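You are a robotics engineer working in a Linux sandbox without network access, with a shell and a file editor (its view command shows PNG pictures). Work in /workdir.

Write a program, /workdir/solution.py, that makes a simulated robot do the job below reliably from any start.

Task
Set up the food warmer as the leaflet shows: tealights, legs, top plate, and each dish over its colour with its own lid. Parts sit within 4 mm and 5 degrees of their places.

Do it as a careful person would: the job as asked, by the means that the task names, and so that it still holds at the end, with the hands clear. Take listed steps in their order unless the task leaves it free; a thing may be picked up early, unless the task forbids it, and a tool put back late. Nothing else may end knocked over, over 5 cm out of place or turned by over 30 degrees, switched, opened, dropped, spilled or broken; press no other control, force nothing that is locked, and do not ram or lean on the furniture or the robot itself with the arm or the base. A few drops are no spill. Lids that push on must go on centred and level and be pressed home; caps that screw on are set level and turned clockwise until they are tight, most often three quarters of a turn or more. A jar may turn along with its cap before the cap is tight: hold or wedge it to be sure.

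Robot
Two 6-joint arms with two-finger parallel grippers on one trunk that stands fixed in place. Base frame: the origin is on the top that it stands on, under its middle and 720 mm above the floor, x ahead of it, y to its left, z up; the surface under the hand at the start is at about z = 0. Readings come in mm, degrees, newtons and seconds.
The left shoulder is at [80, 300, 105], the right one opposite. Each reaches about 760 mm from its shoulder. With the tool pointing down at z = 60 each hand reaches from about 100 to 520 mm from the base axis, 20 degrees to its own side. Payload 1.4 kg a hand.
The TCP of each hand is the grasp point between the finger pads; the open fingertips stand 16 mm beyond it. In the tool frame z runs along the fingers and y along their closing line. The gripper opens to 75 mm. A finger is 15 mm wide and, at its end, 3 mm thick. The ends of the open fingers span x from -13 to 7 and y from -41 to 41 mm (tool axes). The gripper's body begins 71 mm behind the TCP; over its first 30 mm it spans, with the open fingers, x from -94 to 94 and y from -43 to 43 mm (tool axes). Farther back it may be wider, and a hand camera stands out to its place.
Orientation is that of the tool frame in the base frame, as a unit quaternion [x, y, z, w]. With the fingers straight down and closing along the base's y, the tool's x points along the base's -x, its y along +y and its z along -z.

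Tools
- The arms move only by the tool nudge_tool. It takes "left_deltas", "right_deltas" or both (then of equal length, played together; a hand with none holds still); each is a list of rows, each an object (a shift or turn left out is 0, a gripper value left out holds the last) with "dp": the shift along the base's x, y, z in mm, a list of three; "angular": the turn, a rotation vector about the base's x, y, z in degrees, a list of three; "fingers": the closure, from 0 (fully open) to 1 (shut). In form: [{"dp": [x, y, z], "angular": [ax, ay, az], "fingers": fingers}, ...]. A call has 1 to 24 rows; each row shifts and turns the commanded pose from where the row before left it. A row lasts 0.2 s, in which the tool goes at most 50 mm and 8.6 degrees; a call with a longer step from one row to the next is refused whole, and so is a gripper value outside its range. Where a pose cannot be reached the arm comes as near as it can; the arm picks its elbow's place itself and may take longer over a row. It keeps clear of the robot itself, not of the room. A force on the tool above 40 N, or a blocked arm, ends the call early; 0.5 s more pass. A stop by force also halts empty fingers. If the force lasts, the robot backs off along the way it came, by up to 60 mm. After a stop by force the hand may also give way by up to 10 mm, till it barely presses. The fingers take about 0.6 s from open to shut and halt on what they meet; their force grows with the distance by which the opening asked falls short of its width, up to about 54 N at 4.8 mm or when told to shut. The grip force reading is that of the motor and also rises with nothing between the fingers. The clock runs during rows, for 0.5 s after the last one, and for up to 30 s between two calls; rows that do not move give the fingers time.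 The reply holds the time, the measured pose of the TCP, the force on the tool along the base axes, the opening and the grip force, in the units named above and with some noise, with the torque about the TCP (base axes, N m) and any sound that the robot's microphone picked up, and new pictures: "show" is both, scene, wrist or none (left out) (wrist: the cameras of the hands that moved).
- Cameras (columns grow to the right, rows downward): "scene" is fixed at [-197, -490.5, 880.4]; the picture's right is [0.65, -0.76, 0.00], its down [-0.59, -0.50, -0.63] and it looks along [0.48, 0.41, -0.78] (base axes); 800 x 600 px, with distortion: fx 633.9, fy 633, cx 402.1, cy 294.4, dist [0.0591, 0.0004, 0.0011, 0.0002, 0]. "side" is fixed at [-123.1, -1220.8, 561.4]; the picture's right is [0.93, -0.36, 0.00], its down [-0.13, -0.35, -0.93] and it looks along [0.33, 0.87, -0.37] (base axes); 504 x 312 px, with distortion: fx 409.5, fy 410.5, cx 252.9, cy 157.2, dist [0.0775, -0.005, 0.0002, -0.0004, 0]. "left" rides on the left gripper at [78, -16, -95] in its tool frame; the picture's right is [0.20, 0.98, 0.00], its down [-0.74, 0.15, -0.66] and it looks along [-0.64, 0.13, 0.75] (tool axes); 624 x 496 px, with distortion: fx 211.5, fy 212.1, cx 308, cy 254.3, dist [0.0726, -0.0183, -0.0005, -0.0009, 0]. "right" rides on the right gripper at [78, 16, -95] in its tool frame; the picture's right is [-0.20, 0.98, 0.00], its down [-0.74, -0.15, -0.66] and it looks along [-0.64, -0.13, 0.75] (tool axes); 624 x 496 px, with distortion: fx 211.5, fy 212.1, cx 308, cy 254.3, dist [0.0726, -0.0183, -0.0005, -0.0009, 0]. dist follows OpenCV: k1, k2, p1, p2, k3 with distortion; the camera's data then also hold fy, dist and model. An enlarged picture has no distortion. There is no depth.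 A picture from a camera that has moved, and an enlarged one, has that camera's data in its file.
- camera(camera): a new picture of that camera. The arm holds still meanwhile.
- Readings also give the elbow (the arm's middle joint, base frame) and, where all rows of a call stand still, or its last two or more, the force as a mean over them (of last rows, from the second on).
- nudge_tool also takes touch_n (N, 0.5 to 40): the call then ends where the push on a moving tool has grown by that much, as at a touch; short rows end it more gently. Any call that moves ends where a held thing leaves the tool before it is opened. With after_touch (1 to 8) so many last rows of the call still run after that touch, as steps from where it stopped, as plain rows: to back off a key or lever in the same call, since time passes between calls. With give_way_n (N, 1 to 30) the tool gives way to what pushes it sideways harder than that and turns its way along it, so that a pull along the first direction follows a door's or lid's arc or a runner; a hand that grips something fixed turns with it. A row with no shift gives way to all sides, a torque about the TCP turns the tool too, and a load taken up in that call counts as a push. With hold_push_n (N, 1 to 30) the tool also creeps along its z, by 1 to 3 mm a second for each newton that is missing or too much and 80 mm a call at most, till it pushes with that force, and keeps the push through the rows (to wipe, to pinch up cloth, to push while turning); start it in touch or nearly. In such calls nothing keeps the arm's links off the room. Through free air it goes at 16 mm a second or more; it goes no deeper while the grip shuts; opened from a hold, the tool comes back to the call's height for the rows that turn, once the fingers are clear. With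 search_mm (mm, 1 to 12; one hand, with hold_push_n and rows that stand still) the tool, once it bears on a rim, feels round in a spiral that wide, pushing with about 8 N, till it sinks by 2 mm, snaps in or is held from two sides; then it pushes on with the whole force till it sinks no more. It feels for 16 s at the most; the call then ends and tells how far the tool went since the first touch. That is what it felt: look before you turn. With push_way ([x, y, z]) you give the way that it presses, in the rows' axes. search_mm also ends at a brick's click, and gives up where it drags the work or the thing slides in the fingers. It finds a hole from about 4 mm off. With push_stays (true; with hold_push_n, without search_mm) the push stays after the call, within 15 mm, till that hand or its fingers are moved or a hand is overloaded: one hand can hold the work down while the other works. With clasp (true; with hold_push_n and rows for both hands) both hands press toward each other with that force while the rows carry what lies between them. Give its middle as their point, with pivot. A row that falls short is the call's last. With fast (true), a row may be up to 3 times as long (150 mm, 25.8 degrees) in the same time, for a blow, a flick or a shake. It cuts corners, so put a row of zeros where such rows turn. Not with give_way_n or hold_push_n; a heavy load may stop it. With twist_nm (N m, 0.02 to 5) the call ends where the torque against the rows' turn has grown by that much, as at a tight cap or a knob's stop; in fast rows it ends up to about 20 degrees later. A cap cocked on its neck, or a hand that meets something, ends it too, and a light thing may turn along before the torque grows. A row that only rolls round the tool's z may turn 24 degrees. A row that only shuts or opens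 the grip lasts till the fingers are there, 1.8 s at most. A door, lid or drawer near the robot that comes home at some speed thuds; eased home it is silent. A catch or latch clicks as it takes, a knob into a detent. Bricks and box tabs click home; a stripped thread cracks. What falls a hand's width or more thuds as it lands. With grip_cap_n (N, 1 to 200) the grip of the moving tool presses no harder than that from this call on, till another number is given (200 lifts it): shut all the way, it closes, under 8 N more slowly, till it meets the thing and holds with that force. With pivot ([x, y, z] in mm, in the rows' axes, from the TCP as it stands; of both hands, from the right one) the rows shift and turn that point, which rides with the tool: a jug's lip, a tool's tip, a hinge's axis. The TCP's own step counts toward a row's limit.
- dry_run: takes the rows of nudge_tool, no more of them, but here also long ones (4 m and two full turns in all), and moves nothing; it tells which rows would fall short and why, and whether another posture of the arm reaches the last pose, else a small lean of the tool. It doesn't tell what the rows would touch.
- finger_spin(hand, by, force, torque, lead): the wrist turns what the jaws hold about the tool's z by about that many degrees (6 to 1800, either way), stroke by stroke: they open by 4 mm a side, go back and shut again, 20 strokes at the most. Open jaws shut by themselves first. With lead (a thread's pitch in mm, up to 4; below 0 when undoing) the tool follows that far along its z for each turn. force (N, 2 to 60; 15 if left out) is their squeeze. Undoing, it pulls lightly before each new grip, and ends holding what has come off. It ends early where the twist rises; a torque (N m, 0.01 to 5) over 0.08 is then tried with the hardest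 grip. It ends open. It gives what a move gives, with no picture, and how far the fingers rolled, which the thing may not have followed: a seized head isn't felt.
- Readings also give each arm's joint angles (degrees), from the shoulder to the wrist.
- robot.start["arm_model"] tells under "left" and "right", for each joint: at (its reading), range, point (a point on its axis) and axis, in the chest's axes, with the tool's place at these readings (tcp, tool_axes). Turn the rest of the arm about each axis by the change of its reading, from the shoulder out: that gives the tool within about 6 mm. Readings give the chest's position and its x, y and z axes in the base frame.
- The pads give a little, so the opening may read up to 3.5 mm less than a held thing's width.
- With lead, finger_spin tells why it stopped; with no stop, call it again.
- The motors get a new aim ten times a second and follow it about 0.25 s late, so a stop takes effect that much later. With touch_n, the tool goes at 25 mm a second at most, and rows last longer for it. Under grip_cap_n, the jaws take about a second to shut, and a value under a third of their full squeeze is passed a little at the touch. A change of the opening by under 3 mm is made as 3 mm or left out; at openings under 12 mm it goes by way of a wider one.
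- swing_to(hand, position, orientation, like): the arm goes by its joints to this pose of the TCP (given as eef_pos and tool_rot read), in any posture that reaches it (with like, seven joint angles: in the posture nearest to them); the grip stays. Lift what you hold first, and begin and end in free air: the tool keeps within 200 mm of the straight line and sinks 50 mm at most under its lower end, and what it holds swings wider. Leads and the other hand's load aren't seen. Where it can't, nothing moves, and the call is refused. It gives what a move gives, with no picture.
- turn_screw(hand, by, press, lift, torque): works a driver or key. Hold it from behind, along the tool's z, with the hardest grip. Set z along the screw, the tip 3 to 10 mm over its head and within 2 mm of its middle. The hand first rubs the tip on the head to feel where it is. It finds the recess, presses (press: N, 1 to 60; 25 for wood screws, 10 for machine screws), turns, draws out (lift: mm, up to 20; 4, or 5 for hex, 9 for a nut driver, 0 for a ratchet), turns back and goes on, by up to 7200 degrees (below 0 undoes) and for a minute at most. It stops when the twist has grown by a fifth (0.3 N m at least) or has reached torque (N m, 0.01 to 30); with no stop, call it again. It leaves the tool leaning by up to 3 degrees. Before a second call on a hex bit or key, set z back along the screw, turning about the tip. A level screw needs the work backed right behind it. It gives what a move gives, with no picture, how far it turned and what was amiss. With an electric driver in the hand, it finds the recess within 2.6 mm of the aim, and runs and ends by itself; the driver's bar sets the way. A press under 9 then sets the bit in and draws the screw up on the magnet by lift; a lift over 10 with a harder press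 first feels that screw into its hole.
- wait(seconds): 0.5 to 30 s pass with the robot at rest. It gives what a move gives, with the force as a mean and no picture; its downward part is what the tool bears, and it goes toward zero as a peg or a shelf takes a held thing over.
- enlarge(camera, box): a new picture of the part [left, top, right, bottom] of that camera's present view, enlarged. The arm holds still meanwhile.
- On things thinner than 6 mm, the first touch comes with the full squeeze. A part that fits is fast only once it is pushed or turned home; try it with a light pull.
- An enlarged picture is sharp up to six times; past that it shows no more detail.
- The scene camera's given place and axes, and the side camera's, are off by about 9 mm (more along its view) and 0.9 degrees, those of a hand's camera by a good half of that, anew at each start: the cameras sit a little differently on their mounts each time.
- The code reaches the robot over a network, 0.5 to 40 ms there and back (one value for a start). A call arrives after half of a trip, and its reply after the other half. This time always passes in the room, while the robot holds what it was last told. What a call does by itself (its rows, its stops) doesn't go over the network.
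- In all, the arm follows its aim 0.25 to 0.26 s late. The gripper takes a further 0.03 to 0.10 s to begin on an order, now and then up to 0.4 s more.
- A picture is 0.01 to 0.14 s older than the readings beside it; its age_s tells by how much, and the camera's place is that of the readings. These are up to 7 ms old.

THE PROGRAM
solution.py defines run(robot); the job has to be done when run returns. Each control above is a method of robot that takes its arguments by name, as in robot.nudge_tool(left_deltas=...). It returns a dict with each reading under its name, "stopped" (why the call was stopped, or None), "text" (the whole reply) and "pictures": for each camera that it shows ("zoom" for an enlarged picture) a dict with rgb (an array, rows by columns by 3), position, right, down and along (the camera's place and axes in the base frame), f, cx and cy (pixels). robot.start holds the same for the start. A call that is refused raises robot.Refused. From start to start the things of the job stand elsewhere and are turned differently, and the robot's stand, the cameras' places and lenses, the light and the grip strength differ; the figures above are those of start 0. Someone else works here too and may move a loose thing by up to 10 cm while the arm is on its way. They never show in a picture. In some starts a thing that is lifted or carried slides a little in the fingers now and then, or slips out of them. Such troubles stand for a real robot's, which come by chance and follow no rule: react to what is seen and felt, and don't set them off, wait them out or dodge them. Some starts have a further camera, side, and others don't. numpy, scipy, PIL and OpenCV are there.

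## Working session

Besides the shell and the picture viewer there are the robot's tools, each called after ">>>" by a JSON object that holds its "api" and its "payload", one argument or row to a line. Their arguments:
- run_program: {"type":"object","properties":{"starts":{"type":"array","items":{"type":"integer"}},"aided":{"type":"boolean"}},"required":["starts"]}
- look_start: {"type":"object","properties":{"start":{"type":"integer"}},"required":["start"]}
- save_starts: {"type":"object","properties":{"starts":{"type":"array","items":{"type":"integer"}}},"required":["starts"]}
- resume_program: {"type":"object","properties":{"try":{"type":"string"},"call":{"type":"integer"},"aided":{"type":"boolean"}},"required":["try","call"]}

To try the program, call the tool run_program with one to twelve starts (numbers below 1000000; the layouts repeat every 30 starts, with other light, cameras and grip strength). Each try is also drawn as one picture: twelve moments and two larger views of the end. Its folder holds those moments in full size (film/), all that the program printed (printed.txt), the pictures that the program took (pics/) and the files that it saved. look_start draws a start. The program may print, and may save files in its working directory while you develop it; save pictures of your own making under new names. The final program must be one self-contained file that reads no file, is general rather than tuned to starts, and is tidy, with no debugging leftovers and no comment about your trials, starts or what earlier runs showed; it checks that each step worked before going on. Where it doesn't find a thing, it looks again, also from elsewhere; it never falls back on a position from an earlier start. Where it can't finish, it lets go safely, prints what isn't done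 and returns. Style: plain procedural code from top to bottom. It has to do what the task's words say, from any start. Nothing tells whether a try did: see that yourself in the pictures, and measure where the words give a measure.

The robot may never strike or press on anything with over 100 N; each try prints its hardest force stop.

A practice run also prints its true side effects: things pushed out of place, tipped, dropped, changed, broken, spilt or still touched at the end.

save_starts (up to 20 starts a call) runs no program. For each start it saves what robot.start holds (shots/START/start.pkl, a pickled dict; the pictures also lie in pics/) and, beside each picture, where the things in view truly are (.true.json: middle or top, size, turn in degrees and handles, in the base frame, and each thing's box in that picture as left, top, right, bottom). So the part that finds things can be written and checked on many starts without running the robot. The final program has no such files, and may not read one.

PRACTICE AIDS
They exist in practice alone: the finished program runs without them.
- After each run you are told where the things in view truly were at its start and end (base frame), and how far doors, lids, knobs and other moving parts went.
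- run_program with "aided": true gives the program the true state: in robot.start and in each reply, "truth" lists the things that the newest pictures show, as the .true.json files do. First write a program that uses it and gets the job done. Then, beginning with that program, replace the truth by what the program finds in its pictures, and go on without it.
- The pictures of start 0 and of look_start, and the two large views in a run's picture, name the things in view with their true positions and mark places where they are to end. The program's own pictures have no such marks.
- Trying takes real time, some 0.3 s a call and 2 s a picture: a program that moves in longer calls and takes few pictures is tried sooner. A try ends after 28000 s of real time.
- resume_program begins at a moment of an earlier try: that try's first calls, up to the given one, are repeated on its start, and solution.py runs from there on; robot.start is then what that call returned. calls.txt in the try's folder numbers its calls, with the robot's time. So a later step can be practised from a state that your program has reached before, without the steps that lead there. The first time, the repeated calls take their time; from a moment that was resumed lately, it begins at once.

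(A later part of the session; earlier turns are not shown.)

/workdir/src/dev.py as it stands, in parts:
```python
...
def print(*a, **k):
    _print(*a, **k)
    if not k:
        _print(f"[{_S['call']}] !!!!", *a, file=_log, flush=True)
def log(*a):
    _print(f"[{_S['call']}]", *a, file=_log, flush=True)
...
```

```bash
cd /workdir && cat src/6_job.py
```

```text
# ---------------------------------------------------------------------------------------------------- choosing grips

# How each part is held: its width there, the opening that passes over it, how far beside its middle, how far the
# fingers may be canted toward that side, how high above its foot their tips end, the place along them that meets
# it, and the squeeze. Last, how far above its seat it first meets what guides it.
GRIPS = {kind: dict(zip(("width", "open", "beside", "cants", "tips", "pad", "force", "guided"), row)) for kind, *row in (
    ("tealight", 38, 52, (0,), (0,), 5.5, 10, 14, 5),
    ("leg", 14, 32, (0,), (0,), 34, 0, 30, 12),
    ("plate", 9, 36, HANDLES, range(-18, 19, 6), 20, 0, 200, 15),
    ("dish", 11, 27, (40.3, -40.3), (-7,), 30, 12, 30, 34),
    ("lid", 21, 40, (0,), (0,), 24, 3, 22, 8))}
HOVER = 6
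# A tealight's ring is a close fit. It goes in with one edge dipped and is then slid along until that edge abuts.
DIP = pose((3.5, 0, 4.2), turn((0, -11, 0)))
LIFT_OFF = 20
ARM_RADIUS = 62


def grips_on(kind):
    """Leans, and for each the tool's pose in the part's frame."""
    grip = GRIPS[kind]
    for lean, cant, beside in product(range(0, 33, 4), grip["cants"], grip["beside"]):
        rotation = turn((cant * np.sign(beside), 0, 0)) @ turn((0, -lean, 0)) @ DOWN
        lowest = min((rotation @ (x, 0, FINGERTIP))[2] for x in FINGER[-1][1:3])
        place = (0, beside) - rotation[:2, 2] * grip["pad"]
        yield np.hypot(lean, cant - np.mean(grip["cants"])), pose((*place, grip["tips"] - lowest), rotation)


def spins_of(kind):
    return spun(np.arange(0, 360, 6 if kind in ROUND else 180))


def entry_of(kind):
    return DIP if kind == "tealight" else np.eye(4)


def stance(T):
    return levelled(T) if tilt_of(T) < 4 else T


def approach_height(kind):
    """How far above its grip the hand is clear of the part."""
    return max(block[-1] for block in BLOCKS[kind]) - GRIPS[kind]["tips"] + 10


def merit(job, arm, thing, tools, rise):
    """How well each tool pose suits the arm, there and that much higher: reach, room and an easy wrist."""
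    spare = np.minimum(spare_at(arm, tools), spare_at(arm, raised(tools, rise)))
    heading = np.degrees(np.arctan2(-tools[:, 1, 0], -tools[:, 0, 0]))
    roll = np.abs((heading - azimuth(arm, tools) + 180) % 360 - 180)
    able = (spare > 0) & (roll < 105) & (tools[:, 1, 3] * arm["outward"] > 105 - abs(arm["foot"][1]))
    room = np.zeros(len(tools))
    if able.any():
        fingers, rest = hand_points(arm, GRIPS[thing["kind"]]["open"])
        fingers, rest = apply(tools[able], fingers), apply(tools[able], rest)
        room[able] = np.min([2 * room_around(job, known(job, thing), fingers, floors=False),
                             room_around(job, known(job, thing), rest),
                             norm(rest[..., :2] - arm["foot"], axis=-1).min(axis=-1) - ARM_RADIUS], axis=0)
    ease = np.minimum(room, 8) + np.minimum(room, 25) / 8 + np.minimum(spare, 8) - (roll / 35) ** 2
    return np.where(able & (room > 3), ease - 6 * np.maximum(2.5 - spare, 0), -np.inf)


def best_grip(job, side, thing, start, seat):
    """The merit and the pose on the thing of the hand's best grip for taking it from start to seat."""
    arm, kind = job["arms"][side], thing["kind"]
    climb = max(LIFT_OFF, (seat[2, 3] - start[2, 3] + 32) * (kind == "plate"))
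    best = (-np.inf, None)
    for lean, grip in grips_on(kind):
        options = spins_of(kind) @ grip
        tools = stance(start) @ options
        taking = merit(job, arm, thing, tools, climb)
        for failed in thing["failed_grips"]:
            taking -= 10 * (norm(tools[:, :3, :3] - failed[:3, :3], axis=(1, 2)) < 0.6) * (start is thing["T"])
        setting = merit(job, arm, thing, seat @ spins_of(kind) @ entry_of(kind) @ grip, GRIPS[kind]["guided"] + HOVER + 8)
        total = taking + (setting if kind == "plate" else setting.max()) - (0.4 if seat[2, 3] < BOARD_TOP + 5 else 0.6) * lean
        if total.max() > best[0]:
            best = (total.max(), options[total.argmax()])
    return best


def free_spots(job, thing):
    """Places on the bare board where the thing can stand and both hands come near, the handiest first."""
    if thing["kind"] == "plate":
        return [keep_heading(thing, thing["home"])]
    board = job["board"]["T"]
    points = np.mgrid[100:450:10, -200:201:10, 0:1].reshape(3, -1).T + (0, 0, board[2, 3])
    taken = known(job, thing) + [dict(other, T=other["home"]) for other in known(job) if other["kind"] in ("leg", "plate")]
    room = gaps_to_blocks([other for other in taken if other["kind"] != "board"], points)[0].min(axis=0)
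    room = np.minimum(room, 15 - distance_to_rectangle(*apply(inv(board), points).T[:2], *BOARD_HALF))
    room -= np.abs(thing["shape"]["points"][:, :2]).max()
    reach = np.max([norm(points[:, :2] - arm["foot"], axis=1) for arm in job["arms"].values()], axis=0)
    spots = []
    for i in np.argsort(reach - 2 * np.minimum(room, 45)):
        if room[i] > 20 and len(spots) < 4 and all(norm(points[i] - spot[:3, 3]) > 25 for spot in spots):
            spots.append(upright(*points[i], 90))
    return spots


def plan(job, thing):
    """The grips for the thing's next move, and a spot to hand it over at if no hand can bring it all the way."""
    seat = seat_of(job, thing)
    direct = {side: best_grip(job, side, thing, thing["T"], seat) for side in SIDES}
    if thing["kind"] == "plate":
        if all(grip is not None for _, grip in direct.values()):
            return {side: grip for side, (_, grip) in direct.items()}, None
        raise RuntimeError("the plate's handles are out of reach")
    side = max(SIDES, key=lambda name: direct[name][0])
    options = [(direct[side][0], side, direct[side][1], None)]
    for spot in free_spots(job, thing) if direct[side][0] < 29 else []:
        onward = max(best_grip(job, side, thing, spot, seat)[0] for side in SIDES)
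        for side in SIDES:
            worth, grip = best_grip(job, side, thing, thing["T"], spot)
            options.append((min(worth, onward) - 3, side, grip, spot))
    worth, side, grip, spot = max(options, key=lambda option: option[0])
    if worth == -np.inf:
        raise RuntimeError(f"no hand can get at the {thing['name']}")
    return {side: grip}, spot


# ---------------------------------------------------------------------------------------------------- the job

def seat_of(job, thing):
    """Where the thing belongs: on what bears it as that now stands, and within its play nearest to its true place."""
    if thing["kind"] == "plate":
        a, b = (apply(leg["T"], (0, 0, LEG_HEIGHT)) for leg in thing["rests_on"])
        seat = keep_heading(thing, upright(*(a + b) / 2, np.degrees(np.arctan2(b[0] - a[0], a[1] - b[1]))))
    else:
        support = levelled(thing["rests_on"][0]["T"])
        seat = (keep_heading(job["base"], support) if thing["kind"] == "dish" else support) @ pose(thing["offset"])
    pull = (apply(job["base"]["T"], (0, thing["along"], 0)) - seat[:3, 3]) * (1, 1, 0)
    return pose(pull * 0.8 / max(norm(pull), 1.6)) @ seat


def seat_error(thing, seat):
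    """How far the thing is from the seat: sideways, in height, and in angle."""
    miss = gap(keep_heading(thing, seat), thing["T"])
    return norm(miss[:2]), -miss[2], tilt_of(thing["T"]) if thing["kind"] in ROUND else norm(miss[3:])


def is_seated(thing, seat):
    """A dish that hangs level at the right height can only be in its hole."""
    beside, height, angle = seat_error(thing, seat)
    return thing["seen"] and beside < (8 if thing["kind"] == "dish" else 3.2) and abs(height) < 2.5 and angle < 4


def hands_for(job, thing, T):
    """The poses of the hands that hold the thing, for it to be at T."""
    return {side: T @ inv(job["arms"][side]["in_hand"]) for side in holders(job, thing)}


def rise(job, sides, height):
    glide(job, {side: raised(tool_of(job["arms"][side]), height) for side in sides}, 6)


def pick(job, thing, grips):
    """Takes the thing with those grips and lifts it off."""
    kind, arms = thing["kind"], job["arms"]
    width = GRIPS[kind]["width"]
    park(job, [side for side in SIDES if side not in grips or len(grips) > 1])
    set_fingers(job, grips, GRIPS[kind]["open"])

    def hands(height):
        return {side: stance(thing["T"]) @ pose((0, 0, height)) @ grip for side, grip in grips.items()}

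    expected = thing["T"]
    for side, goal in hands(approach_height(kind)).items():
        travel(job, {side: goal})
    if tilt_of(thing["T"]) < 0.3:
        look(job, grips, [thing])
    else:
        look(job, grips, loose=thing)
    change = gap(thing["T"], expected)
    if norm(change[:3]) > 8 or norm(change[3:]) > 8:
        raise RuntimeError(f"the {thing['name']} has been moved")
    if is_seated(thing, seat_of(job, thing)):
        return
    thing["failed_grips"] += hands(0).values()
    settle(job, hands(approach_height(kind) - 6), 1.5)
    settle(job, hands(0), 0.9)
    set_fingers(job, grips, 0, GRIPS[kind]["force"])
    if not all(width - 5 < arms[side]["opening"] < width + 4 for side in grips):
        set_fingers(job, grips, GRIPS[kind]["open"])
        glide(job, hands(approach_height(kind)), 6)
        raise RuntimeError(f"the fingers missed the {thing['name']}")
    thing["failed_grips"] = []
    for side in grips:
        if kind in ROUND:
            thing["T"] = thing["T"] @ spun(yaw_of(inv(thing["T"]) @ tool_of(arms[side])) + 180)
        arms[side]["held"], arms[side]["in_hand"] = thing, inv(tool_of(arms[side])) @ thing["T"]
    rise(job, grips, LIFT_OFF)
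    look(job, grips)


def let_go(job, thing):
    """Opens the fingers and takes the hands up clear of the thing."""
    sides = holders(job, thing)
    for side in sides:
        job["arms"][side]["held"] = None
    set_fingers(job, sides, GRIPS[thing["kind"]]["open"])
    rise(job, sides, min(approach_height(thing["kind"]), 45))


def put_down(job, thing, spot=None):
    """Brings the held thing to its seat, or to a spot on the board, lowers it in, and lets go."""
    kind, sides = thing["kind"], holders(job, thing)
    guided = GRIPS[kind]["guided"] if spot is None else 2
    supports = thing["rests_on"] if spot is None else []
    entry = entry_of(kind) if spot is None else np.eye(4)
    release = DISH_UNDER_RIM - GRIPS[kind]["tips"] if kind == "dish" and spot is None else 0
    spin = np.eye(4)

    def seat():
        return (seat_of(job, thing) if spot is None else spot) @ spin

    def over_seat(height):
        return hands_for(job, thing, raised(seat() @ entry, height))

    if len(sides) == 1:
        arm = job["arms"][sides[0]]
        worth = merit(job, arm, thing, seat() @ spins_of(kind) @ entry @ inv(arm["in_hand"]), guided + HOVER)
        if worth.max() == -np.inf:
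            raise RuntimeError(f"the {thing['name']} can't be set down as it is held")
        spin = spins_of(kind)[worth.argmax()]
    travel(job, over_seat(guided + HOVER + 2))
    for _ in range(4):
        for _ in range(4):
            look(job, sides, supports)
            miss = gap(raised(seat() @ entry, guided + HOVER), thing["T"])
            if norm(miss * (1, 1, 0.3, 0.6, 0.6, 0.6)) < 2.5:
                break
            if norm(miss[:2]) > 12:
                travel(job, over_seat(guided + HOVER + 2))
            settle(job, over_seat(guided + HOVER), 1.2)
        settle(job, over_seat(guided + 2))
        if release == 0 or push_along(job, over_seat(release + 12), DOWNWARD, 5, 8) < 3:
            short = push_along(job, over_seat(release), DOWNWARD, 2, guided * (entry is not DIP))
            if short < (2.8 if release == 0 else 8):
                break
        glide(job, over_seat(guided + HOVER), 6)
    else:
        for support in supports:
            support["seen"] = support["placed"] = False
        raise RuntimeError(f"the {thing['name']} won't go in")
    if entry is DIP:
        way = -seat()[:3, 0]
        slid = {side: pose(5.5 * way) @ goal for side, goal in over_seat(max(short, 0)).items()}
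        push_along(job, slid, way, 1.8, 0)
    let_go(job, thing)
    thing["T"] = seat() if entry is DIP else upright(*thing["T"][:2, 3], seat()[2, 3], yaw_of(thing["T"]))
    look(job, sides, supports, loose=thing)
    if is_seated(thing, seat()):
        thing["T"] = upright(*thing["T"][:2, 3], seat()[2, 3], yaw_of(thing["T"]))


def attempt(job, step, *arguments):
    """Takes a step, and says so if it goes wrong. Tells whether it went well."""
    try:
        step(job, *arguments)
    except (RuntimeError, job["robot"].Refused) as trouble:
        print(f"Setback: {trouble}.")
        return False
    return True


def lay_down(job, thing):
    """Lowers the held thing where it is until something bears it, and lets go."""
    foot = apply(thing["T"], thing["shape"]["points"])[:, 2].min()
    push_along(job, hands_for(job, thing, raised(thing["T"], -foot)), DOWNWARD, 4, 0)
    let_go(job, thing)
    thing["seen"] = False


def set_aside(job, thing):
    """Stands the thing on the board again if it is still held."""
    for spot in free_spots(job, thing) if holders(job, thing) else []:
        if len(holders(job, thing)) == (2 if thing["kind"] == "plate" else 1):
            attempt(job, put_down, thing, spot)
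    if holders(job, thing) and not attempt(job, lay_down, thing):
        attempt(job, let_go, thing)


def move_on(job, thing):
    """Finds what is lost, and brings the thing to its seat or nearer to the hand that can."""
    lost = [other for other in known(job) if not other["seen"] and not other["placed"]]
    search(job, lost)
    for other in lost:
        other["seen"] = other["seen"] or other is not thing
    if not thing["seen"]:
        raise RuntimeError(f"the {thing['name']} is nowhere to be seen")
    loaded = any(other["placed"] and thing in other["rests_on"] for other in job["things"])
    if not loaded and not is_seated(thing, seat_of(job, thing)):
        grips, spot = plan(job, thing)
        pick(job, thing, grips)
        if holders(job, thing):
            put_down(job, thing, spot)
    thing["placed"] = loaded or is_seated(thing, seat_of(job, thing))


def assign_places(job):
    """Notes for each part what bears it and where, and returns the parts in the leaflet's order."""
    def every(kind):
        return [thing for thing in job["things"] if thing["kind"] == kind]

    base, plate = job["base"], every("plate")[0]
    order = []
    for kind, places in (("tealight", BAYS), ("leg", SLOTS)):
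        from_the_right = sorted(places, key=lambda y: apply(base["T"], (0, y, 0))[1])
        for thing, y in zip(sorted(every(kind), key=lambda thing: thing["T"][1, 3]), from_the_right):
            thing.update(rests_on=[base], along=y, offset=(0, y, BASE_TOP))
            order.append(thing)
    plate.update(rests_on=every("leg"), along=0)
    dishes, lids = [], []
    for colour, y in zip(base["colour"], BAYS):
        dish, lid = (next(thing for thing in every(kind) if thing["colour"] == colour) for kind in ("dish", "lid"))
        dish.update(rests_on=[plate], along=y, offset=(0, y, PLATE_THICKNESS - DISH_UNDER_RIM))
        lid.update(rests_on=[dish], along=y, offset=(0, 0, DISH_HEIGHT - LID_SKIRT))
        dishes.append(dish)
        lids.append(lid)
    return order + [plate] + dishes + lids


def build(job):
    """Always works on the first part that isn't in its place, until none is left or one has had too many tries."""
    order, tries = assign_places(job), []
    while thing := next((part for part in order if not part["placed"]), None):
        tries.append(thing["name"])
        if tries.count(thing["name"]) > 9:
            raise RuntimeError(f"giving up on the {thing['name']}")
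        attempt(job, move_on, thing)
        set_aside(job, thing)


def new_job(robot):
    things = [new_thing(kind, kind) for kind in ("board", "base", "plate")]
    things += [new_thing(f"{colour} {kind}", kind, colour) for kind in ("dish", "lid") for colour in COLOURS]
    things += [new_thing(f"{kind} {n + 1}", kind) for kind, count in (("leg", 2), ("tealight", 3)) for n in range(count)]
    return {"robot": robot, "arms": {side: new_arm(robot.start, side) for side in SIDES},
            "things": things, "board": things[0], "base": things[1]}


def run(robot):
    job = new_job(robot)
    if attempt(job, survey):
        attempt(job, build)
    for side in SIDES:
        attempt(job, park, [side])
    undone = [thing["name"] for thing in job["things"][2:] if not thing["placed"]]
    print("Not in place: " + ", ".join(undone) if undone else "The food warmer is set up.")
```

```bash
cd /workdir && cat plan_test.py fake.py lg.sh crops.py t11.py lk.py par.sh
```

```text
"""Whole job on the kinematic stand-in with sampled arm errors."""
import sys,io,contextlib
from fake import *
core.look=lambda *a,**k:None
rng=np.random.default_rng(int(sys.argv[1]));scale=float(sys.argv[3]) if len(sys.argv)>3 else 1
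import fake
for n in range(int(sys.argv[2])):
    robot=Fake(0);job=fake.job=new_job(robot)
    for t in job['things']: t['T']=t['home']=upright(*W[t['name']]);t['seen']=True
    job['base']['colour']=list(COLOURS)
    for a in job['arms'].values(): a['errors'][:9]=rng.normal(size=9)*(0.7,0.4,0.6,3,1.5,1.8,3,3,2)*scale
    cur={};hist=[]
    def pick_(job,t,g,f=pick):
        robot.width=GRIPS[t['kind']]['width'];hist.append(t['name'][0]+t['name'].split()[-1][0]+''.join(s[0].upper() for s in g));f(job,t,g)
    core.pick=pick_;o=io.StringIO();t0=time.time()
    with contextlib.redirect_stdout(o): park(job,SIDES);ok=attempt(job,core.build)
    msgs=o.getvalue().strip().split('\n')
    print(ok,*[a['errors'][1:4].sum().round(1) for a in job['arms'].values()],' '.join(hist),robot.calls,f'{time.time()-t0:.0f}s',len(msgs),sorted(set(m[:60] for m in msgs))[-3:],flush=True)
"""Kinematic stand-in for testing planning and motion without pictures."""
import pickle,sys,time,numpy as np,core
from core import *
np.set_printoptions(precision=1,suppress=True,linewidth=200)
class Fake:
    class Refused(Exception): pass
    def __init__(s,n):
        s.start=pickle.load(open(f'shots/{n}/start.pkl','rb'));s.T={k:read_tool(s.start,k) for k in SIDES};s.op={k:75 for k in SIDES};s.calls=0;s.rows=0;s.minspare=99;s.width=0
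    def nudge_tool(s,left_deltas=None,right_deltas=None,**o):
        s.calls+=1
        for k,rows in(('left',left_deltas),('right',right_deltas)):
            if rows: assert len(rows)<=24; s.rows+=len(rows)
            for r in rows or []:
                st=np.r_[r.get('dp',[0,0,0]),r.get('angular',[0,0,0])];assert norm(st[:3])<=50 and norm(st[3:])<=8.6
                s.T[k]=shifted(s.T[k],st)
                sp=posture(job['arms'][k],s.T[k])[1]
                if sp<0.5: print('   LOW SPARE',k,sp,s.T[k][:3,3])
                if 'fingers' in r: s.op[k]=max(75*(1-r['fingers']),s.width if r['fingers']==1 else 0)
        rep={'stopped':None,'text':''}
        for k in SIDES: rep[k+'_eef_pos']=s.T[k][:3,3];rep[k+'_tool_rot']=Rotation.from_matrix(s.T[k][:3,:3]).as_quat();rep[k+'_opening']=s.op[k]
        return rep
W={'board':(331,-60,8,0),'base':(241,-190,8,0),'plate':(406,-190,20,0),'red dish':(221,185,8,0),'yellow dish':(346,205,8,0),'green dish':(271,315,8,0),
'red lid':(331,-450,8,0),'yellow lid':(445,-450,8,0),'green lid':(217,-450,8,0),'tealight 1':(473,40,8,0),'tealight 2':(473,112,8,0),'tealight 3':(371,325,8,0),'leg 1':(441,215,8,90),'leg 2':(441,338,8,90)}
def desc(arm,T):
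    head=np.degrees(np.arctan2(-T[1,0],-T[0,0]))
    return f"{arm['side']} at {T[:3,3]} lean {np.degrees(np.arccos(min(1,-T[2,2]))):.0f} roll {(head-azimuth(arm,T)+180)%360-180:.0f} spare {spare_at(arm,T):.1f}"
if __name__=='__main__':
    robot=Fake(0);job=new_job(robot)
    for t in job['things']: t['T']=t['home']=upright(*W[t['name']]);t['seen']=True
    job['base']['colour']=list(COLOURS)
    for a in sys.argv[1:]:
        n,x,y,yaw=a.split(',');t=next(t for t in job['things'] if t['name']==n);t['T']=upright(float(x),float(y),t['T'][2,3],float(yaw))
    core.look=lambda *a,**k:None
    sf=core.set_fingers
    def set_fingers(job,sides,opening,force=200):
        if opening==0: robot.width=GRIPS[cur['kind']]['width']
        sf(job,sides,opening,force)
        if opening==0 or any(abs(job['arms'][s]['read'][2,3]-last.get(s,0))>=0 and flag for s in sides):
            for s in sides:
                arm=job['arms'][s];T=tool_of(arm);f,r=hand_points(arm,GRIPS[cur['kind']]['open'])
                print('   ','grip' if opening==0 else 'free',desc(arm,T),'room',room_around(job,known(job,cur),apply(T,f),False).round(0),room_around(job,known(job,cur),apply(T,r)).round(0))
    core.set_fingers=set_fingers
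    lg=core.let_go;flag=False;last={}
    def let_go(job,t):
        global flag;flag=True;lg(job,t);flag=False
    core.let_go=let_go
    bg=core.best_grip;pl=core.plan
    def plan(job,t):
        print('    direct',[round(bg(job,s,t,t['T'],seat_of(job,t))[0],1) for s in SIDES]);return pl(job,t)
    core.plan=plan
    park(job,SIDES)
    for cur in assign_places(job):
        t=time.time();ok=install(job,cur);print(cur['name'],ok,robot.calls,robot.rows,round(time.time()-t,1))
        if not ok: break
#!/bin/bash
# lg.sh run from to [grep]
f=$(ls -d runs/$1* | head -1)/log.txt
awk -v a=$2 -v b=$3 '{n=substr($1,2)+0; if(n>=a&&n<=b) print}' $f | grep -E "${4:-.}" | grep -v "SETTLE " | sed -E 's/ +/ /g; s/\[ /[/g; s/ cpu.*//; s/ t [0-9.]+$//; s/-0\. /0 /g; s/\. / /g; s/\.\]/]/g' | cut -c1-${5:-190}
import sys,cv2,glob,numpy as np
run=sys.argv[1];box=[int(v) for v in sys.argv[2].split(',')];cols=int(sys.argv[3]);ims=[]
for n in sys.argv[4:]:
    f=glob.glob(f'runs/{run}/ov/{int(n):04d}_*.jpg')[0];im=cv2.imread(f)[box[1]:box[3],box[0]:box[2]].copy()
    cv2.putText(im,n,(5,25),0,0.8,(0,255,255),2);ims.append(im)
while len(ims)%cols: ims.append(np.zeros_like(ims[0]))
im=np.vstack([np.hstack(ims[i:i+cols]) for i in range(0,len(ims),cols)])
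k=min(1,1500/im.shape[1]);cv2.imwrite('tmp/c.png',cv2.resize(im,None,fx=k,fy=k,interpolation=cv2.INTER_AREA))
import sys,glob,pickle;from fake import *
def state(run,call=9999):
    f=[f for f in sorted(glob.glob(f'runs/{run}/states/*.pkl')) if int(f.split('/')[-1][:4])<=call][-1]
    job,extra=pickle.load(open(f,'rb'));return job,extra
def by(job,n): return next(t for t in job['things'] if t['name']==n)
if __name__=='__main__':
  for run in ('016_start4','016_start8','016_start10','016_start5'):
    job,_=state(run,200 if run[-1]=='5' else 205);t=by(job,'leg 2');t['T']=t['home'];print(run,t['T'][:3,3],yaw_of(t['T']),job['board']['T'][:3,3],*[a['errors'][:9] for a in job['arms'].values()])
    seat=seat_of(job,t)
    for side in SIDES:
        arm=job['arms'][side]
        for lean,grip in grips_on('leg'):
            o=levelled(t['T'])@spins_of('leg')@grip;s=seat@spins_of('leg')@grip;f,r=hand_points(arm,32)
            if lean<25 and side=='left': print('  ',side,lean,'take',merit(job,arm,t,o,54),'spare',spare_at(arm,o),spare_at(arm,raised(o,54)),'roomf',room_around(job,known(job,t),apply(o,f),False),'r',room_around(job,known(job,t),apply(o,r)),'leaf',gap_to_leaflet(job,apply(o,r)).min(-1))
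    for spot in free_spots(job,t): print('   spot',spot[:2,3],[round(best_grip(job,s,t,t['T'],spot)[0],1) for s in SIDES],[round(best_grip(job,s,t,spot,seat)[0],1) for s in SIDES])
"""Replays recorded looks with the present code."""
import sys,glob,json,pickle,time,os,re,cv2,numpy as np,core
from core import *
np.set_printoptions(precision=1,suppress=True,linewidth=220)
def pic_index(run):
    calls=[int(l.split()[0]) for l in open(f'runs/{run}/calls.txt') if 'camera' in l]
    files=[f for f in sorted(glob.glob(f'runs/{run}/pics/*.png'),key=lambda f:int(os.path.basename(f).split('_')[0])) if int(os.path.basename(f).split('_')[0])>0]
    return dict(zip(calls,files))
def load_pic(f):
    p={k:np.array(v) if isinstance(v,list) else v for k,v in json.load(open(f[:-3]+'json')).items()};p['rgb']=cv2.imread(f)[...,::-1].copy();return p
def truths(run):
    out={}
    for l in open(f'runs/{run}/log.txt'):
        m=re.match(r'\[(\d+)\] +look (.*?) \[.*TRUE \[(.*?), (.*?)\] foot (\S+) yaw (\S+) tilt (\d+)',l)
        if m: out[int(m.group(1)),m.group(2)]=[float(v) for v in m.groups()[2:]]
    return out
def upgrade(job):
    for t in job['things']:
        t['shape']=shape_of(t['kind'],t['colour']);t.setdefault('placed',False)
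        if 'rests_on' in t and t['T'] is not None and not holders(job,t) and norm(gap(seat_of(job,t),t['T'])[:3])<10: t['placed']=True
def looks(run):
    idx=pic_index(run);tr=truths(run)
    for f in sorted(glob.glob(f'runs/{run}/states/*_look.pkl')):
        call=int(os.path.basename(f)[:4]);job,(sides,wanted,loose)=pickle.load(open(f,'rb'))
        by={t['name']:t for t in job['things']}
        yield call,job,sides,[by[n] for n in wanted],loose and by[loose],{s:idx[call+1+i] for i,s in enumerate(sides)},{n:v for (c,n),v in tr.items() if c==call+len(sides)}
def do(job,sides,wanted,loose,files):
    upgrade(job);pics={s:load_pic(f) for s,f in files.items()}
    def photograph(job,side):
        forget_drift(job['arms'][side]);return pics[side]
    core.photograph=photograph
    try: core.look(job,sides,wanted,loose);return '',pics
    except RuntimeError as e: return str(e),pics
def error(job,t,true):
    B=levelled(job['base']['T']);B=B if B[0,0]>0 else B@spun(180)
    G=upright(241,-190,8)@inv(B) if t['T'][1,3]<0 and t['T'][0,3]<330 else upright(331,-60,8)@inv(job['board']['T'])
    T=G@t['T'];pts=apply(T,t['shape']['points']);mid=apply(T,t['shape']['middle'])
    return np.r_[mid[:2]-true[:2],pts[:,2].min()-true[2],tilt_of(T)-true[4]]
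if __name__=='__main__':
    kind,mode=sys.argv[1:3];E=[];t0=time.time()
    for pat in sys.argv[3:]:
      for d in sorted(glob.glob(f'runs/{pat}')):
        run=os.path.basename(d)
        for call,job,sides,wanted,loose,files,tr in looks(run):
            held=job['arms'][sides[0]]['held'];t={'held':held,'loose':loose,'pick':wanted[0] if wanted and not held and not loose else None}[mode]
            if not t or kind not in(t['kind'],'all') or t['name'] not in tr: continue
            before=dict(t);msg,_=do(job,sides,wanted,loose,files);e=error(job,t,np.array(tr[t['name']]));E.append(e)
            if norm(e[:3])>3.5 or abs(e[3])>3.5 or msg or not t['seen']: print(run,call+len(sides),t['name'],e,t['seen'],msg)
    E=np.array(E);print(len(E),'mean',E.mean(0),'sd',E.std(0).round(2).tolist(),f'{time.time()-t0:.0f}s')
#!/bin/bash
# par.sh script args : runs over two halves of the recorded runs
export OMP_NUM_THREADS=1 OPENBLAS_NUM_THREADS=1
A=${A:-"016_start1 016_start4 016_start5 016_start6 014_start0 015_start2"}; B=${B:-"016_start7 016_start8 016_start10 016_start11 016_start13 015_start3"}
set -f; python3 "$@" $A > tmp/a.txt 2>&1 & python3 "$@" $B > tmp/b.txt 2>&1; wait; cat tmp/a.txt tmp/b.txt
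```

```bash
cd /workdir && cat > t15.py <<'E'
import re,glob,collections
for d in sorted(glob.glob('runs/017_*')+glob.glob('runs/016_*')):
    placed=set();c=collections.Counter()
    for l in open(d+'/log.txt'):
        m=re.match(r'\[(\d+)\] INSTALLED (.*)',l)
        if m: placed.add(m.group(2).replace(' ','').replace('True','').strip())
        if 'locate cam' in l:
            for n,a,s in re.findall(r'(\w+):(\d+)/([\d.]+)',l):
                if int(a)>20 and float(s)<0.3: c[n+('*' if n in placed else '')]+=1
    print(d,dict(c))
E
python3 t15.py; ./lg.sh 017_start17 0 9999 '!!!!' | head; ./lg.sh 017_start15 60 110 | cut -c1-170
```

```text
runs/016_start1 {'plate*': 8}
runs/016_start10 {}
runs/016_start11 {}
runs/016_start12 {}
runs/016_start13 {'plate*': 2}
runs/016_start4 {}
runs/016_start5 {'leg2*': 3}
runs/016_start6 {'redlid': 1, 'plate*': 2}
runs/016_start7 {'plate': 1}
runs/016_start8 {}
runs/017_start14 {}
runs/017_start15 {}
runs/017_start16 {'reddish': 1}
runs/017_start17 {'plate': 1, 'tealight3': 1}
[54] !!!! Setback: the tealight 3 isn't where it was.
[352] !!!! Setback: the leg 2 isn't where it was.
[402] !!!! Setback: the leg 2 isn't where it was.
[453] !!!! Setback: the leg 2 isn't where it was.
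[466] !!!! Setback: something is in the hand's way.
[524] !!!! Setback: the leg 2 isn't where it was.
[572] !!!! Setback: the leg 2 isn't where it was.
[621] !!!! Setback: the leg 2 isn't where it was.
[669] !!!! Setback: the leg 2 isn't where it was.
[716] !!!! Setback: the plate slipped out of the left hand.
[60] .r n2 cmd [-0.2 0.1 2.4 0 0 0 ] got [-0.7 -1.3 0.6 -0.3 0.1 0 ] at [202.5 19.8 28.9] F [0.4 -1.3 0.1] op 51.9 g 0.0
[61] .r n2 cmd [0.5 1.4 1.9 0 0 0 ] got [0.8 1.4 2.5 0.2 0 0 ] at [203.3 21.2 31.4] F [0.6 -0.2 -0.7] op 51.9 g 0.0
[61] settled [-0.3 0.1 -0.6 0.3 0 -0.1]
[62] .r n3 cmd [0 0 0 0 0 0] got [-0.2 0.7 2.8 0 0.2 0.4] at [203.1 21.9 34.2] F [-0.6 -0.9 -0.5] op 36.5 g 11.6
[63] .r n5 cmd [-0.1 0.9 22.8 0 0.2 0.4] got [0.1 0.3 19.5 0 0 0.3] at [203.2 22.2 53.7] F [0.3 -1.2 -1 ] op 36.5 g 11.4
[64] locate cam change [0.8 0 -0.7 0 -0.1 -0.1] board:44/0.93 base:50/0.98 plate:32/0.66
[64] refit tealight 2 slack 0.7/1.2 support 0.92 change [0.9 1 0.4 0.6 -0.3 0 ]
[64] look tealight 2 [212.5 31.2 27.4] yaw 66.5 tilt 0.7 change [1.6 0.9 -0.2 0.6 -0.4 0 ] TRUE [200.0, 31.0] foot 29.0 yaw -150.0 tilt 0
[64] PUT_DOWN tealight 2 seat [253.8 -289.2 22 ] yaw 0.2 tilt 0.0
[65] .r n24 cmd [67.1 -244.4 10 3.2 -6.9 -62.1] got [66.7 -243 12.4 3.4 -7.4 -61.6] at [269.9 -220.8 66.1] F [0 1.3 0.8] op 36.5 g 11.7
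[66] .r n9 cmd [-30.8 -64.2 -0.4 -0.3 -2.8 -21.7] got [-29.5 -64 0.2 -0.2 -3.1 -21.8] at [240.4 -284.8 66.3] F [-1.7 0 -2.5] op 36.5 g 12.0
[67] .r n2 cmd [-0.9 -1.7 -2.9 0 0.2 -0.6] got [-1.4 -2.7 -2.7 0 0.2 -0.7] at [239 -287.5 63.6] F [0.9 1 0.7] op 36.5 g 11.9
[68] locate cam change [-2.9 2.1 1.2 0 -0.5 0.1] board:53/0.92 base:100/1.00 plate:123/0.82 redlid:12/0.77 yellowlid:3/0.20 greenlid:48/0.81
[68] refit tealight 2 slack 0.7/1.2 support 1.00 change [0.1 0.3 0.2 -0.4 -0.7 0 ]
[68] look base [253.4 -191.5 7.9] yaw 0.2 tilt 0.0 change [0 -0.2 0 0 0 0 ] TRUE [241.0, -190.0] foot 8.0 yaw -90.0 tilt 0
[68] look tealight 2 [253.5 -288.9 41.7] yaw -17.8 tilt 11.7 change [-3.2 2.4 2.3 -0.4 -0.7 0.1] TRUE [238.0, -286.0] foot 38.0 yaw 126.0 tilt 11
[69] .r n3 cmd [3.4 -2.6 -4.2 0.4 0.7 -0.1] got [2 -2 -4.4 0.1 0.7 -0.1] at [241 -289.5 59.2] F [-0.7 0 -0.6] op 36.5 g 11.9
[70] .r n2 cmd [1.9 0.4 0 0 0 0 ] got [1.2 -0.4 -1.1 0 0.2 0 ] at [242.2 -289.9 58.1] F [-1.9 0.6 -0.3] op 36.5 g 11.5
[70] settled [0.7 0.7 1.2 0.3 -0.2 0.2]
[71] locate cam change [-0.2 0.1 -0.2 0 -0.1 0 ] board:51/0.86 base:101/0.99 plate:113/0.76 redlid:11/0.73 greenlid:47/0.76
[71] refit tealight 2 slack 0.7/1.2 support 1.00 change [0.5 -0.1 0.5 -0.2 -0.7 0 ]
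[71] look base [253.5 -191.6 7.9] yaw 0.2 tilt 0.0 change [0.1 -0.1 0 0 0 0 ] TRUE [241.0, -190.0] foot 8.0 yaw -90.0 tilt 0
[71] look tealight 2 [256.8 -291.6 36.2] yaw -17.8 tilt 11.6 change [0.5 -0.2 0.2 -0.2 -0.8 0 ] TRUE [241.0, -289.0] foot 33.0 yaw 126.0 tilt 10
[72] .r n2 cmd [0.6 0.8 -2.9 0.5 0.5 0.1] got [2 0.6 -2.2 0.4 0.4 -0.1] at [244.2 -289.3 55.9] F [-0.2 -0.1 1 ] op 36.5 g 11.9
[73] .r n2 cmd [-1.4 0.2 0 0 0 0 ] got [-0.1 0.2 -0.1 0 0 0.1] at [244.1 -289.1 55.8] F [0.4 0.3 0.4] op 36.5 g 12.3
[74] .r n2 cmd [-1.3 0 0 0 0 0 ] got [-0.4 -0.1 0.4 0.1 -0.2 -0.1] at [243.7 -289.2 56.2] F [0.1 0.3 0.9] op 36.5 g 11.8
[75] .r n2 cmd [-1 0.1 -1.1 0 0 0 ] got [-1.7 -0.2 -1 -0.1 0.2 0 ] at [242 -289.4 55.2] F [0.7 -0.5 0.5] op 36.5 g 12.2
[76] .r n2 cmd [0.8 0.3 0 0 0 0 ] got [0 0 0 0 0 0] at [242 -289.4 55.2] F [0.9 0 -0.3] op 36.5 g 11.7
[77] .r n2 cmd [0.8 0.3 0 0 0 0 ] got [0 0.4 0 0 0 0.1] at [242 -289 55.2] F [0 0.2 1.3] op 36.5 g 11.4
[77] settled [0.8 -0.1 0 0.1 0.1 0.1]
[78] .r n2 cmd [0.6 -0.1 -2 0 0 0 ] got [1.5 0 -1.3 0.1 -0.2 -0.1] at [243.5 -289 53.9] F [-0.3 0.1 0.9] op 36.5 g 11.0
[79] .r n2 cmd [-0.5 -0.1 -2 0 0 0 ] got [-0.8 -0.5 -2.7 -0.1 0.1 0 ] at [242.7 -289.5 51.2] F [0 -0.7 1.9] op 36.5 g 11.2
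[80] .r n2 cmd [0.1 0.3 -2 0 0 0 ] got [0 0.7 -1.2 0.1 -0.1 0.1] at [242.7 -288.8 50 ] F [0.3 -1 0.4] op 36.5 g 11.3
[81] .r n2 cmd [0.1 -0.2 -2 0 0 0 ] got [0.2 -0.3 -2.7 0 0.1 0 ] at [242.9 -289.1 47.3] F [-0.5 0.3 1.1] op 36.5 g 11.6
[82] .r n2 cmd [-1.7 0.5 0.6 0 0 0 ] got [-1.6 0.6 -0.4 -0.1 0.1 -0.1] at [241.3 -288.5 46.9] F [0.9 0.1 -0.4] op 36.5 g 11.9
[83] .r n2 cmd [-1.7 0.5 0.9 0 0 0 ] got [-0.5 0.5 1.1 0.1 -0.2 0 ] at [240.8 -288 48 ] F [4 -0.7 0.9] op 36.5 g 11.9
[84] .r n2 cmd [-1.8 0.2 0.1 0 0 0 ] got [-0.7 0.1 0.5 0 -0.2 0 ] at [240.1 -287.9 48.5] F [1.3 -2.1 -2.3] op 36.5 g 11.5
[85] .r n2 cmd [-1.8 0.3 -0.3 0 0 0 ] got [-0.8 0.6 0.9 0 -0.5 0 ] at [239.3 -287.3 49.4] F [2.1 -1 0.2] op 36.5 g 11.7
[86] .r n2 cmd [-1.9 0.1 -0.9 0 0 0 ] got [-0.2 0 -0.1 0.1 -0.2 0 ] at [239.1 -287.3 49.3] F [1.1 -1.1 1.3] op 36.5 g 11.7
[87] .r n2 cmd [-1.9 0.1 -0.9 0 0 0 ] got [-0.2 0.1 0 -0.1 -0.6 0 ] at [238.9 -287.2 49.3] F [1.6 -1.6 1.9] op 36.5 g 11.5
[88] .r n2 cmd [-1.7 0 -1 0 0 0 ] got [0 -0.4 -0.2 -0.1 -0.3 0 ] at [238.9 -287.6 49.1] F [1.4 -0.7 2.2] op 36.5 g 11.2
[89] .r n2 cmd [-1.8 0.3 -0.9 0 0 0 ] got [-0.1 0.1 -0.2 0 -0.5 -0.1] at [238.8 -287.5 48.9] F [4.5 -0.7 5.3] op 36.5 g 11.7
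[90] .r n4 cmd [7.3 -0.5 3.7 0 0 0 ] got [1.1 -0.3 -1.5 -0.1 1.3 0.1] at [239.9 -287.8 47.4] F [0.3 -0.4 -1.2] op 36.5 g 11.6
[90] LET_GO tealight 2 [254.9 -289.3 25.7] yaw -18.0 tilt 12.4 right at [249.7 -287.6 49 ] lean 10 roll -22
[91] .r n3 cmd [0 0 0 0 0 0] got [-2.1 0.6 -0.1 0.3 0.5 -0.1] at [237.8 -287.2 47.3] F [-1 -0.5 -0.7] op 51.7 g 0.1
[92] .r n5 cmd [2.7 0.4 23.3 0.2 -0.7 -0.2] got [0.1 0.2 22.3 -0.1 0.2 -0.1] at [237.9 -287 69.6] F [-0.7 -0.7 -0.4] op 51.7 g 0.1
[93] locate cam change [-0.1 -0.1 0.1 0 -0.1 -0.1] board:53/0.90 base:104/1.00 plate:123/0.80 redlid:8/0.87 yellowlid:6/0.22 greenlid:47/0.80
[93] refit tealight 2 slack 0.7/1.0 support 1.00 change [0 0.4 0.3 -0.5 -0.8 0 ]
[93] look base [253.5 -191.3 7.9] yaw 0.2 tilt 0.0 change [-0.1 0.2 0 0 0 0 ] TRUE [241.0, -190.0] foot 8.0 yaw -90.0 tilt 0
[93] look tealight 2 [253.9 -289.2 22.3] yaw -17.8 tilt 1.0 change [0 0.4 0.3 -0.5 -0.8 0 ] TRUE [241.0, -288.0] foot 22.0 yaw 126.0 tilt 0
[93] seated? tealight 2 True [0.2 0.3 1 ]
[93] seated? tealight 2 True [0.2 0 0 ]
[93] INSTALLED tealight 2
[93] MOVE_ON tealight 3
[93] PICK tealight 3 left at [484 111.8 29.5] lean 0 roll -96
[94] .r n24 cmd [-31.1 -135 88.4 4.5 8.1 -21.9] got [-30.3 -133.9 89.3 5 7.8 -22 ] at [207.6 -420.9 158.9] F [-1 1.2 -0.7] op 51.7 g 0.0
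[95] .l n3 cmd [0 0 0 0 0 0] got [0 0.1 0 0 0 0 ] at [248.3 327.8 160.4] F [0.3 0.6 -0.5] op 51.9 g 0.0
[96] .l n24 cmd [152.8 -90.6 -29.7 -2.8 -1.7 -76.5] got [153.4 -90.1 -30.4 -2.6 -1.8 -75.9] at [401.7 237.7 130 ] F [-3.1 1.8 -1.7] op 51.9 g 0.1
[97] .l n17 cmd [74.6 -122.7 -34.8 -0.4 -3.9 -53.2] got [73.6 -121.1 -33.3 -2.2 -2.7 -53.4] at [475.3 116.6 96.7] F [6.5 -3.3 2.3] op 51.9 g 0.0
[98] .l n7 cmd [-0.1 -2.4 -45.1 1 2.2 -0.3] got [0.8 -3.3 -42.9 0.4 1.6 -0.4] at [476.1 113.3 53.8] F [0.2 1.1 0.5] op 51.9 g 0.1
[99] locate cam change [1 -0.6 0.6 -0.1 0 0.2] board:20/0.60 plate:5/0.80 yellowdish:35/0.61 leg2:34/0.56 tealight3:25/1.00
[99] look tealight 3 [483.8 112.1 8 ] yaw -0.0 tilt 0.0 change [-0.3 0.3 0 0 0 0 ] TRUE [473.0, 112.0] foot 8.0 yaw -90.0 tilt 0
[100] .l n3 cmd [-1.6 1.5 -7.3 0.3 -0.3 -0.2] got [-1.8 0.9 -9.9 0.4 0.2 -0.1] at [474.3 114.2 43.9] F [1 -1.1 1 ] op 51.9 g 0.0
[101] .l n2 cmd [-0.7 1.5 0 0 0 0 ] got [-1.9 1.8 -3.7 0.2 0.4 -0.1] at [472.4 116 40.2] F [2.1 -1 0.5] op 51.9 g 0.0
[102] .l n2 cmd [1.2 -0.3 3 0 0 0 ] got [0.7 -0.7 3.7 0 -0.2 0 ] at [473.1 115.3 43.9] F [-0.7 0.8 -1.5] op 51.9 g 0.1
[102] settled [0.5 0.4 0.4 0.4 -0.1 0.1]
[103] .l n5 cmd [0.5 0.4 -18.1 0.4 -0.1 0.1] got [2.5 0.1 -13.5 0.2 -0.4 0.1] at [475.6 115.4 30.4] F [1.4 0 0.7] op 51.9 g 0.0
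[104] .l n2 cmd [-2 0.3 -3 0 0 0 ] got [-3.1 1.1 -7.2 0.2 0.5 -0.1] at [472.5 116.5 23.2] F [1.5 -1.2 -0.4] op 51.9 g 0.1
[105] .l n2 cmd [1.1 -0.8 2.7 0 0 0 ] got [1.7 -1 4 -0.2 -0.4 0.1] at [474.2 115.5 27.2] F [-0.3 1.3 -0.4] op 51.9 g 0.1
[106] .l n2 cmd [-0.6 0.2 -1.4 0 0 0 ] got [-0.2 -0.1 -0.2 0 0 0 ] at [474 115.4 27 ] F [0.9 -0.6 0.1] op 51.9 g 0.0
[106] settled [-0.4 0.3 -1.2 0.1 0.1 0 ]
[107] .l n3 cmd [0 0 0 0 0 0] got [-0.1 1 -1.2 0.4 0.1 0.1] at [473.9 116.4 25.8] F [-0.3 0.4 -0.3] op 36.7 g 12.2
[108] .l n5 cmd [-0.1 1 18.8 0.4 0.1 0.1] got [-0.5 0.6 15.8 0.3 0.3 -0.2] at [473.4 117 41.6] F [-1 0.4 -0.9] op 36.7 g 11.6
[109] locate cam change [0.2 0.3 -0.1 0 0 0 ] board:15/0.53 yellowdish:25/0.90 leg2:62/0.81
[109] refit tealight 3 slack 0.7/1.1 support 0.62 change [-0.2 -1.3 0.4 0.1 0.1 0 ]
[109] refit tealight 3 slack 3.0/2.1 support 0.64 change [-0.2 -0.9 0.9 0.4 0.2 0.1]
[109] refit tealight 3 slack 7.0/5.0 support 0.66 change [-0.2 -0.6 1.1 0.7 0.4 0.5]
[109] look tealight 3 [483 111.9 23.9] yaw -120.0 tilt 0.6 change [-0.1 -1 0.2 0.1 0.1 0 ] TRUE [473.0, 113.0] foot 25.0 yaw -90.0 tilt 0
[109] PUT_DOWN tealight 3 spot [290 50 8] yaw 90.0 tilt 0.0
[110] .l n24 cmd [-150 -56.2 9.1 4.6 -0.9 64.1] got [-148.3 -57.1 9.8 5.1 -1 64.1] at [325.1 59.9 51.4] F [6.2 -5.8 0.2] op 36.7 g 12.1
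```

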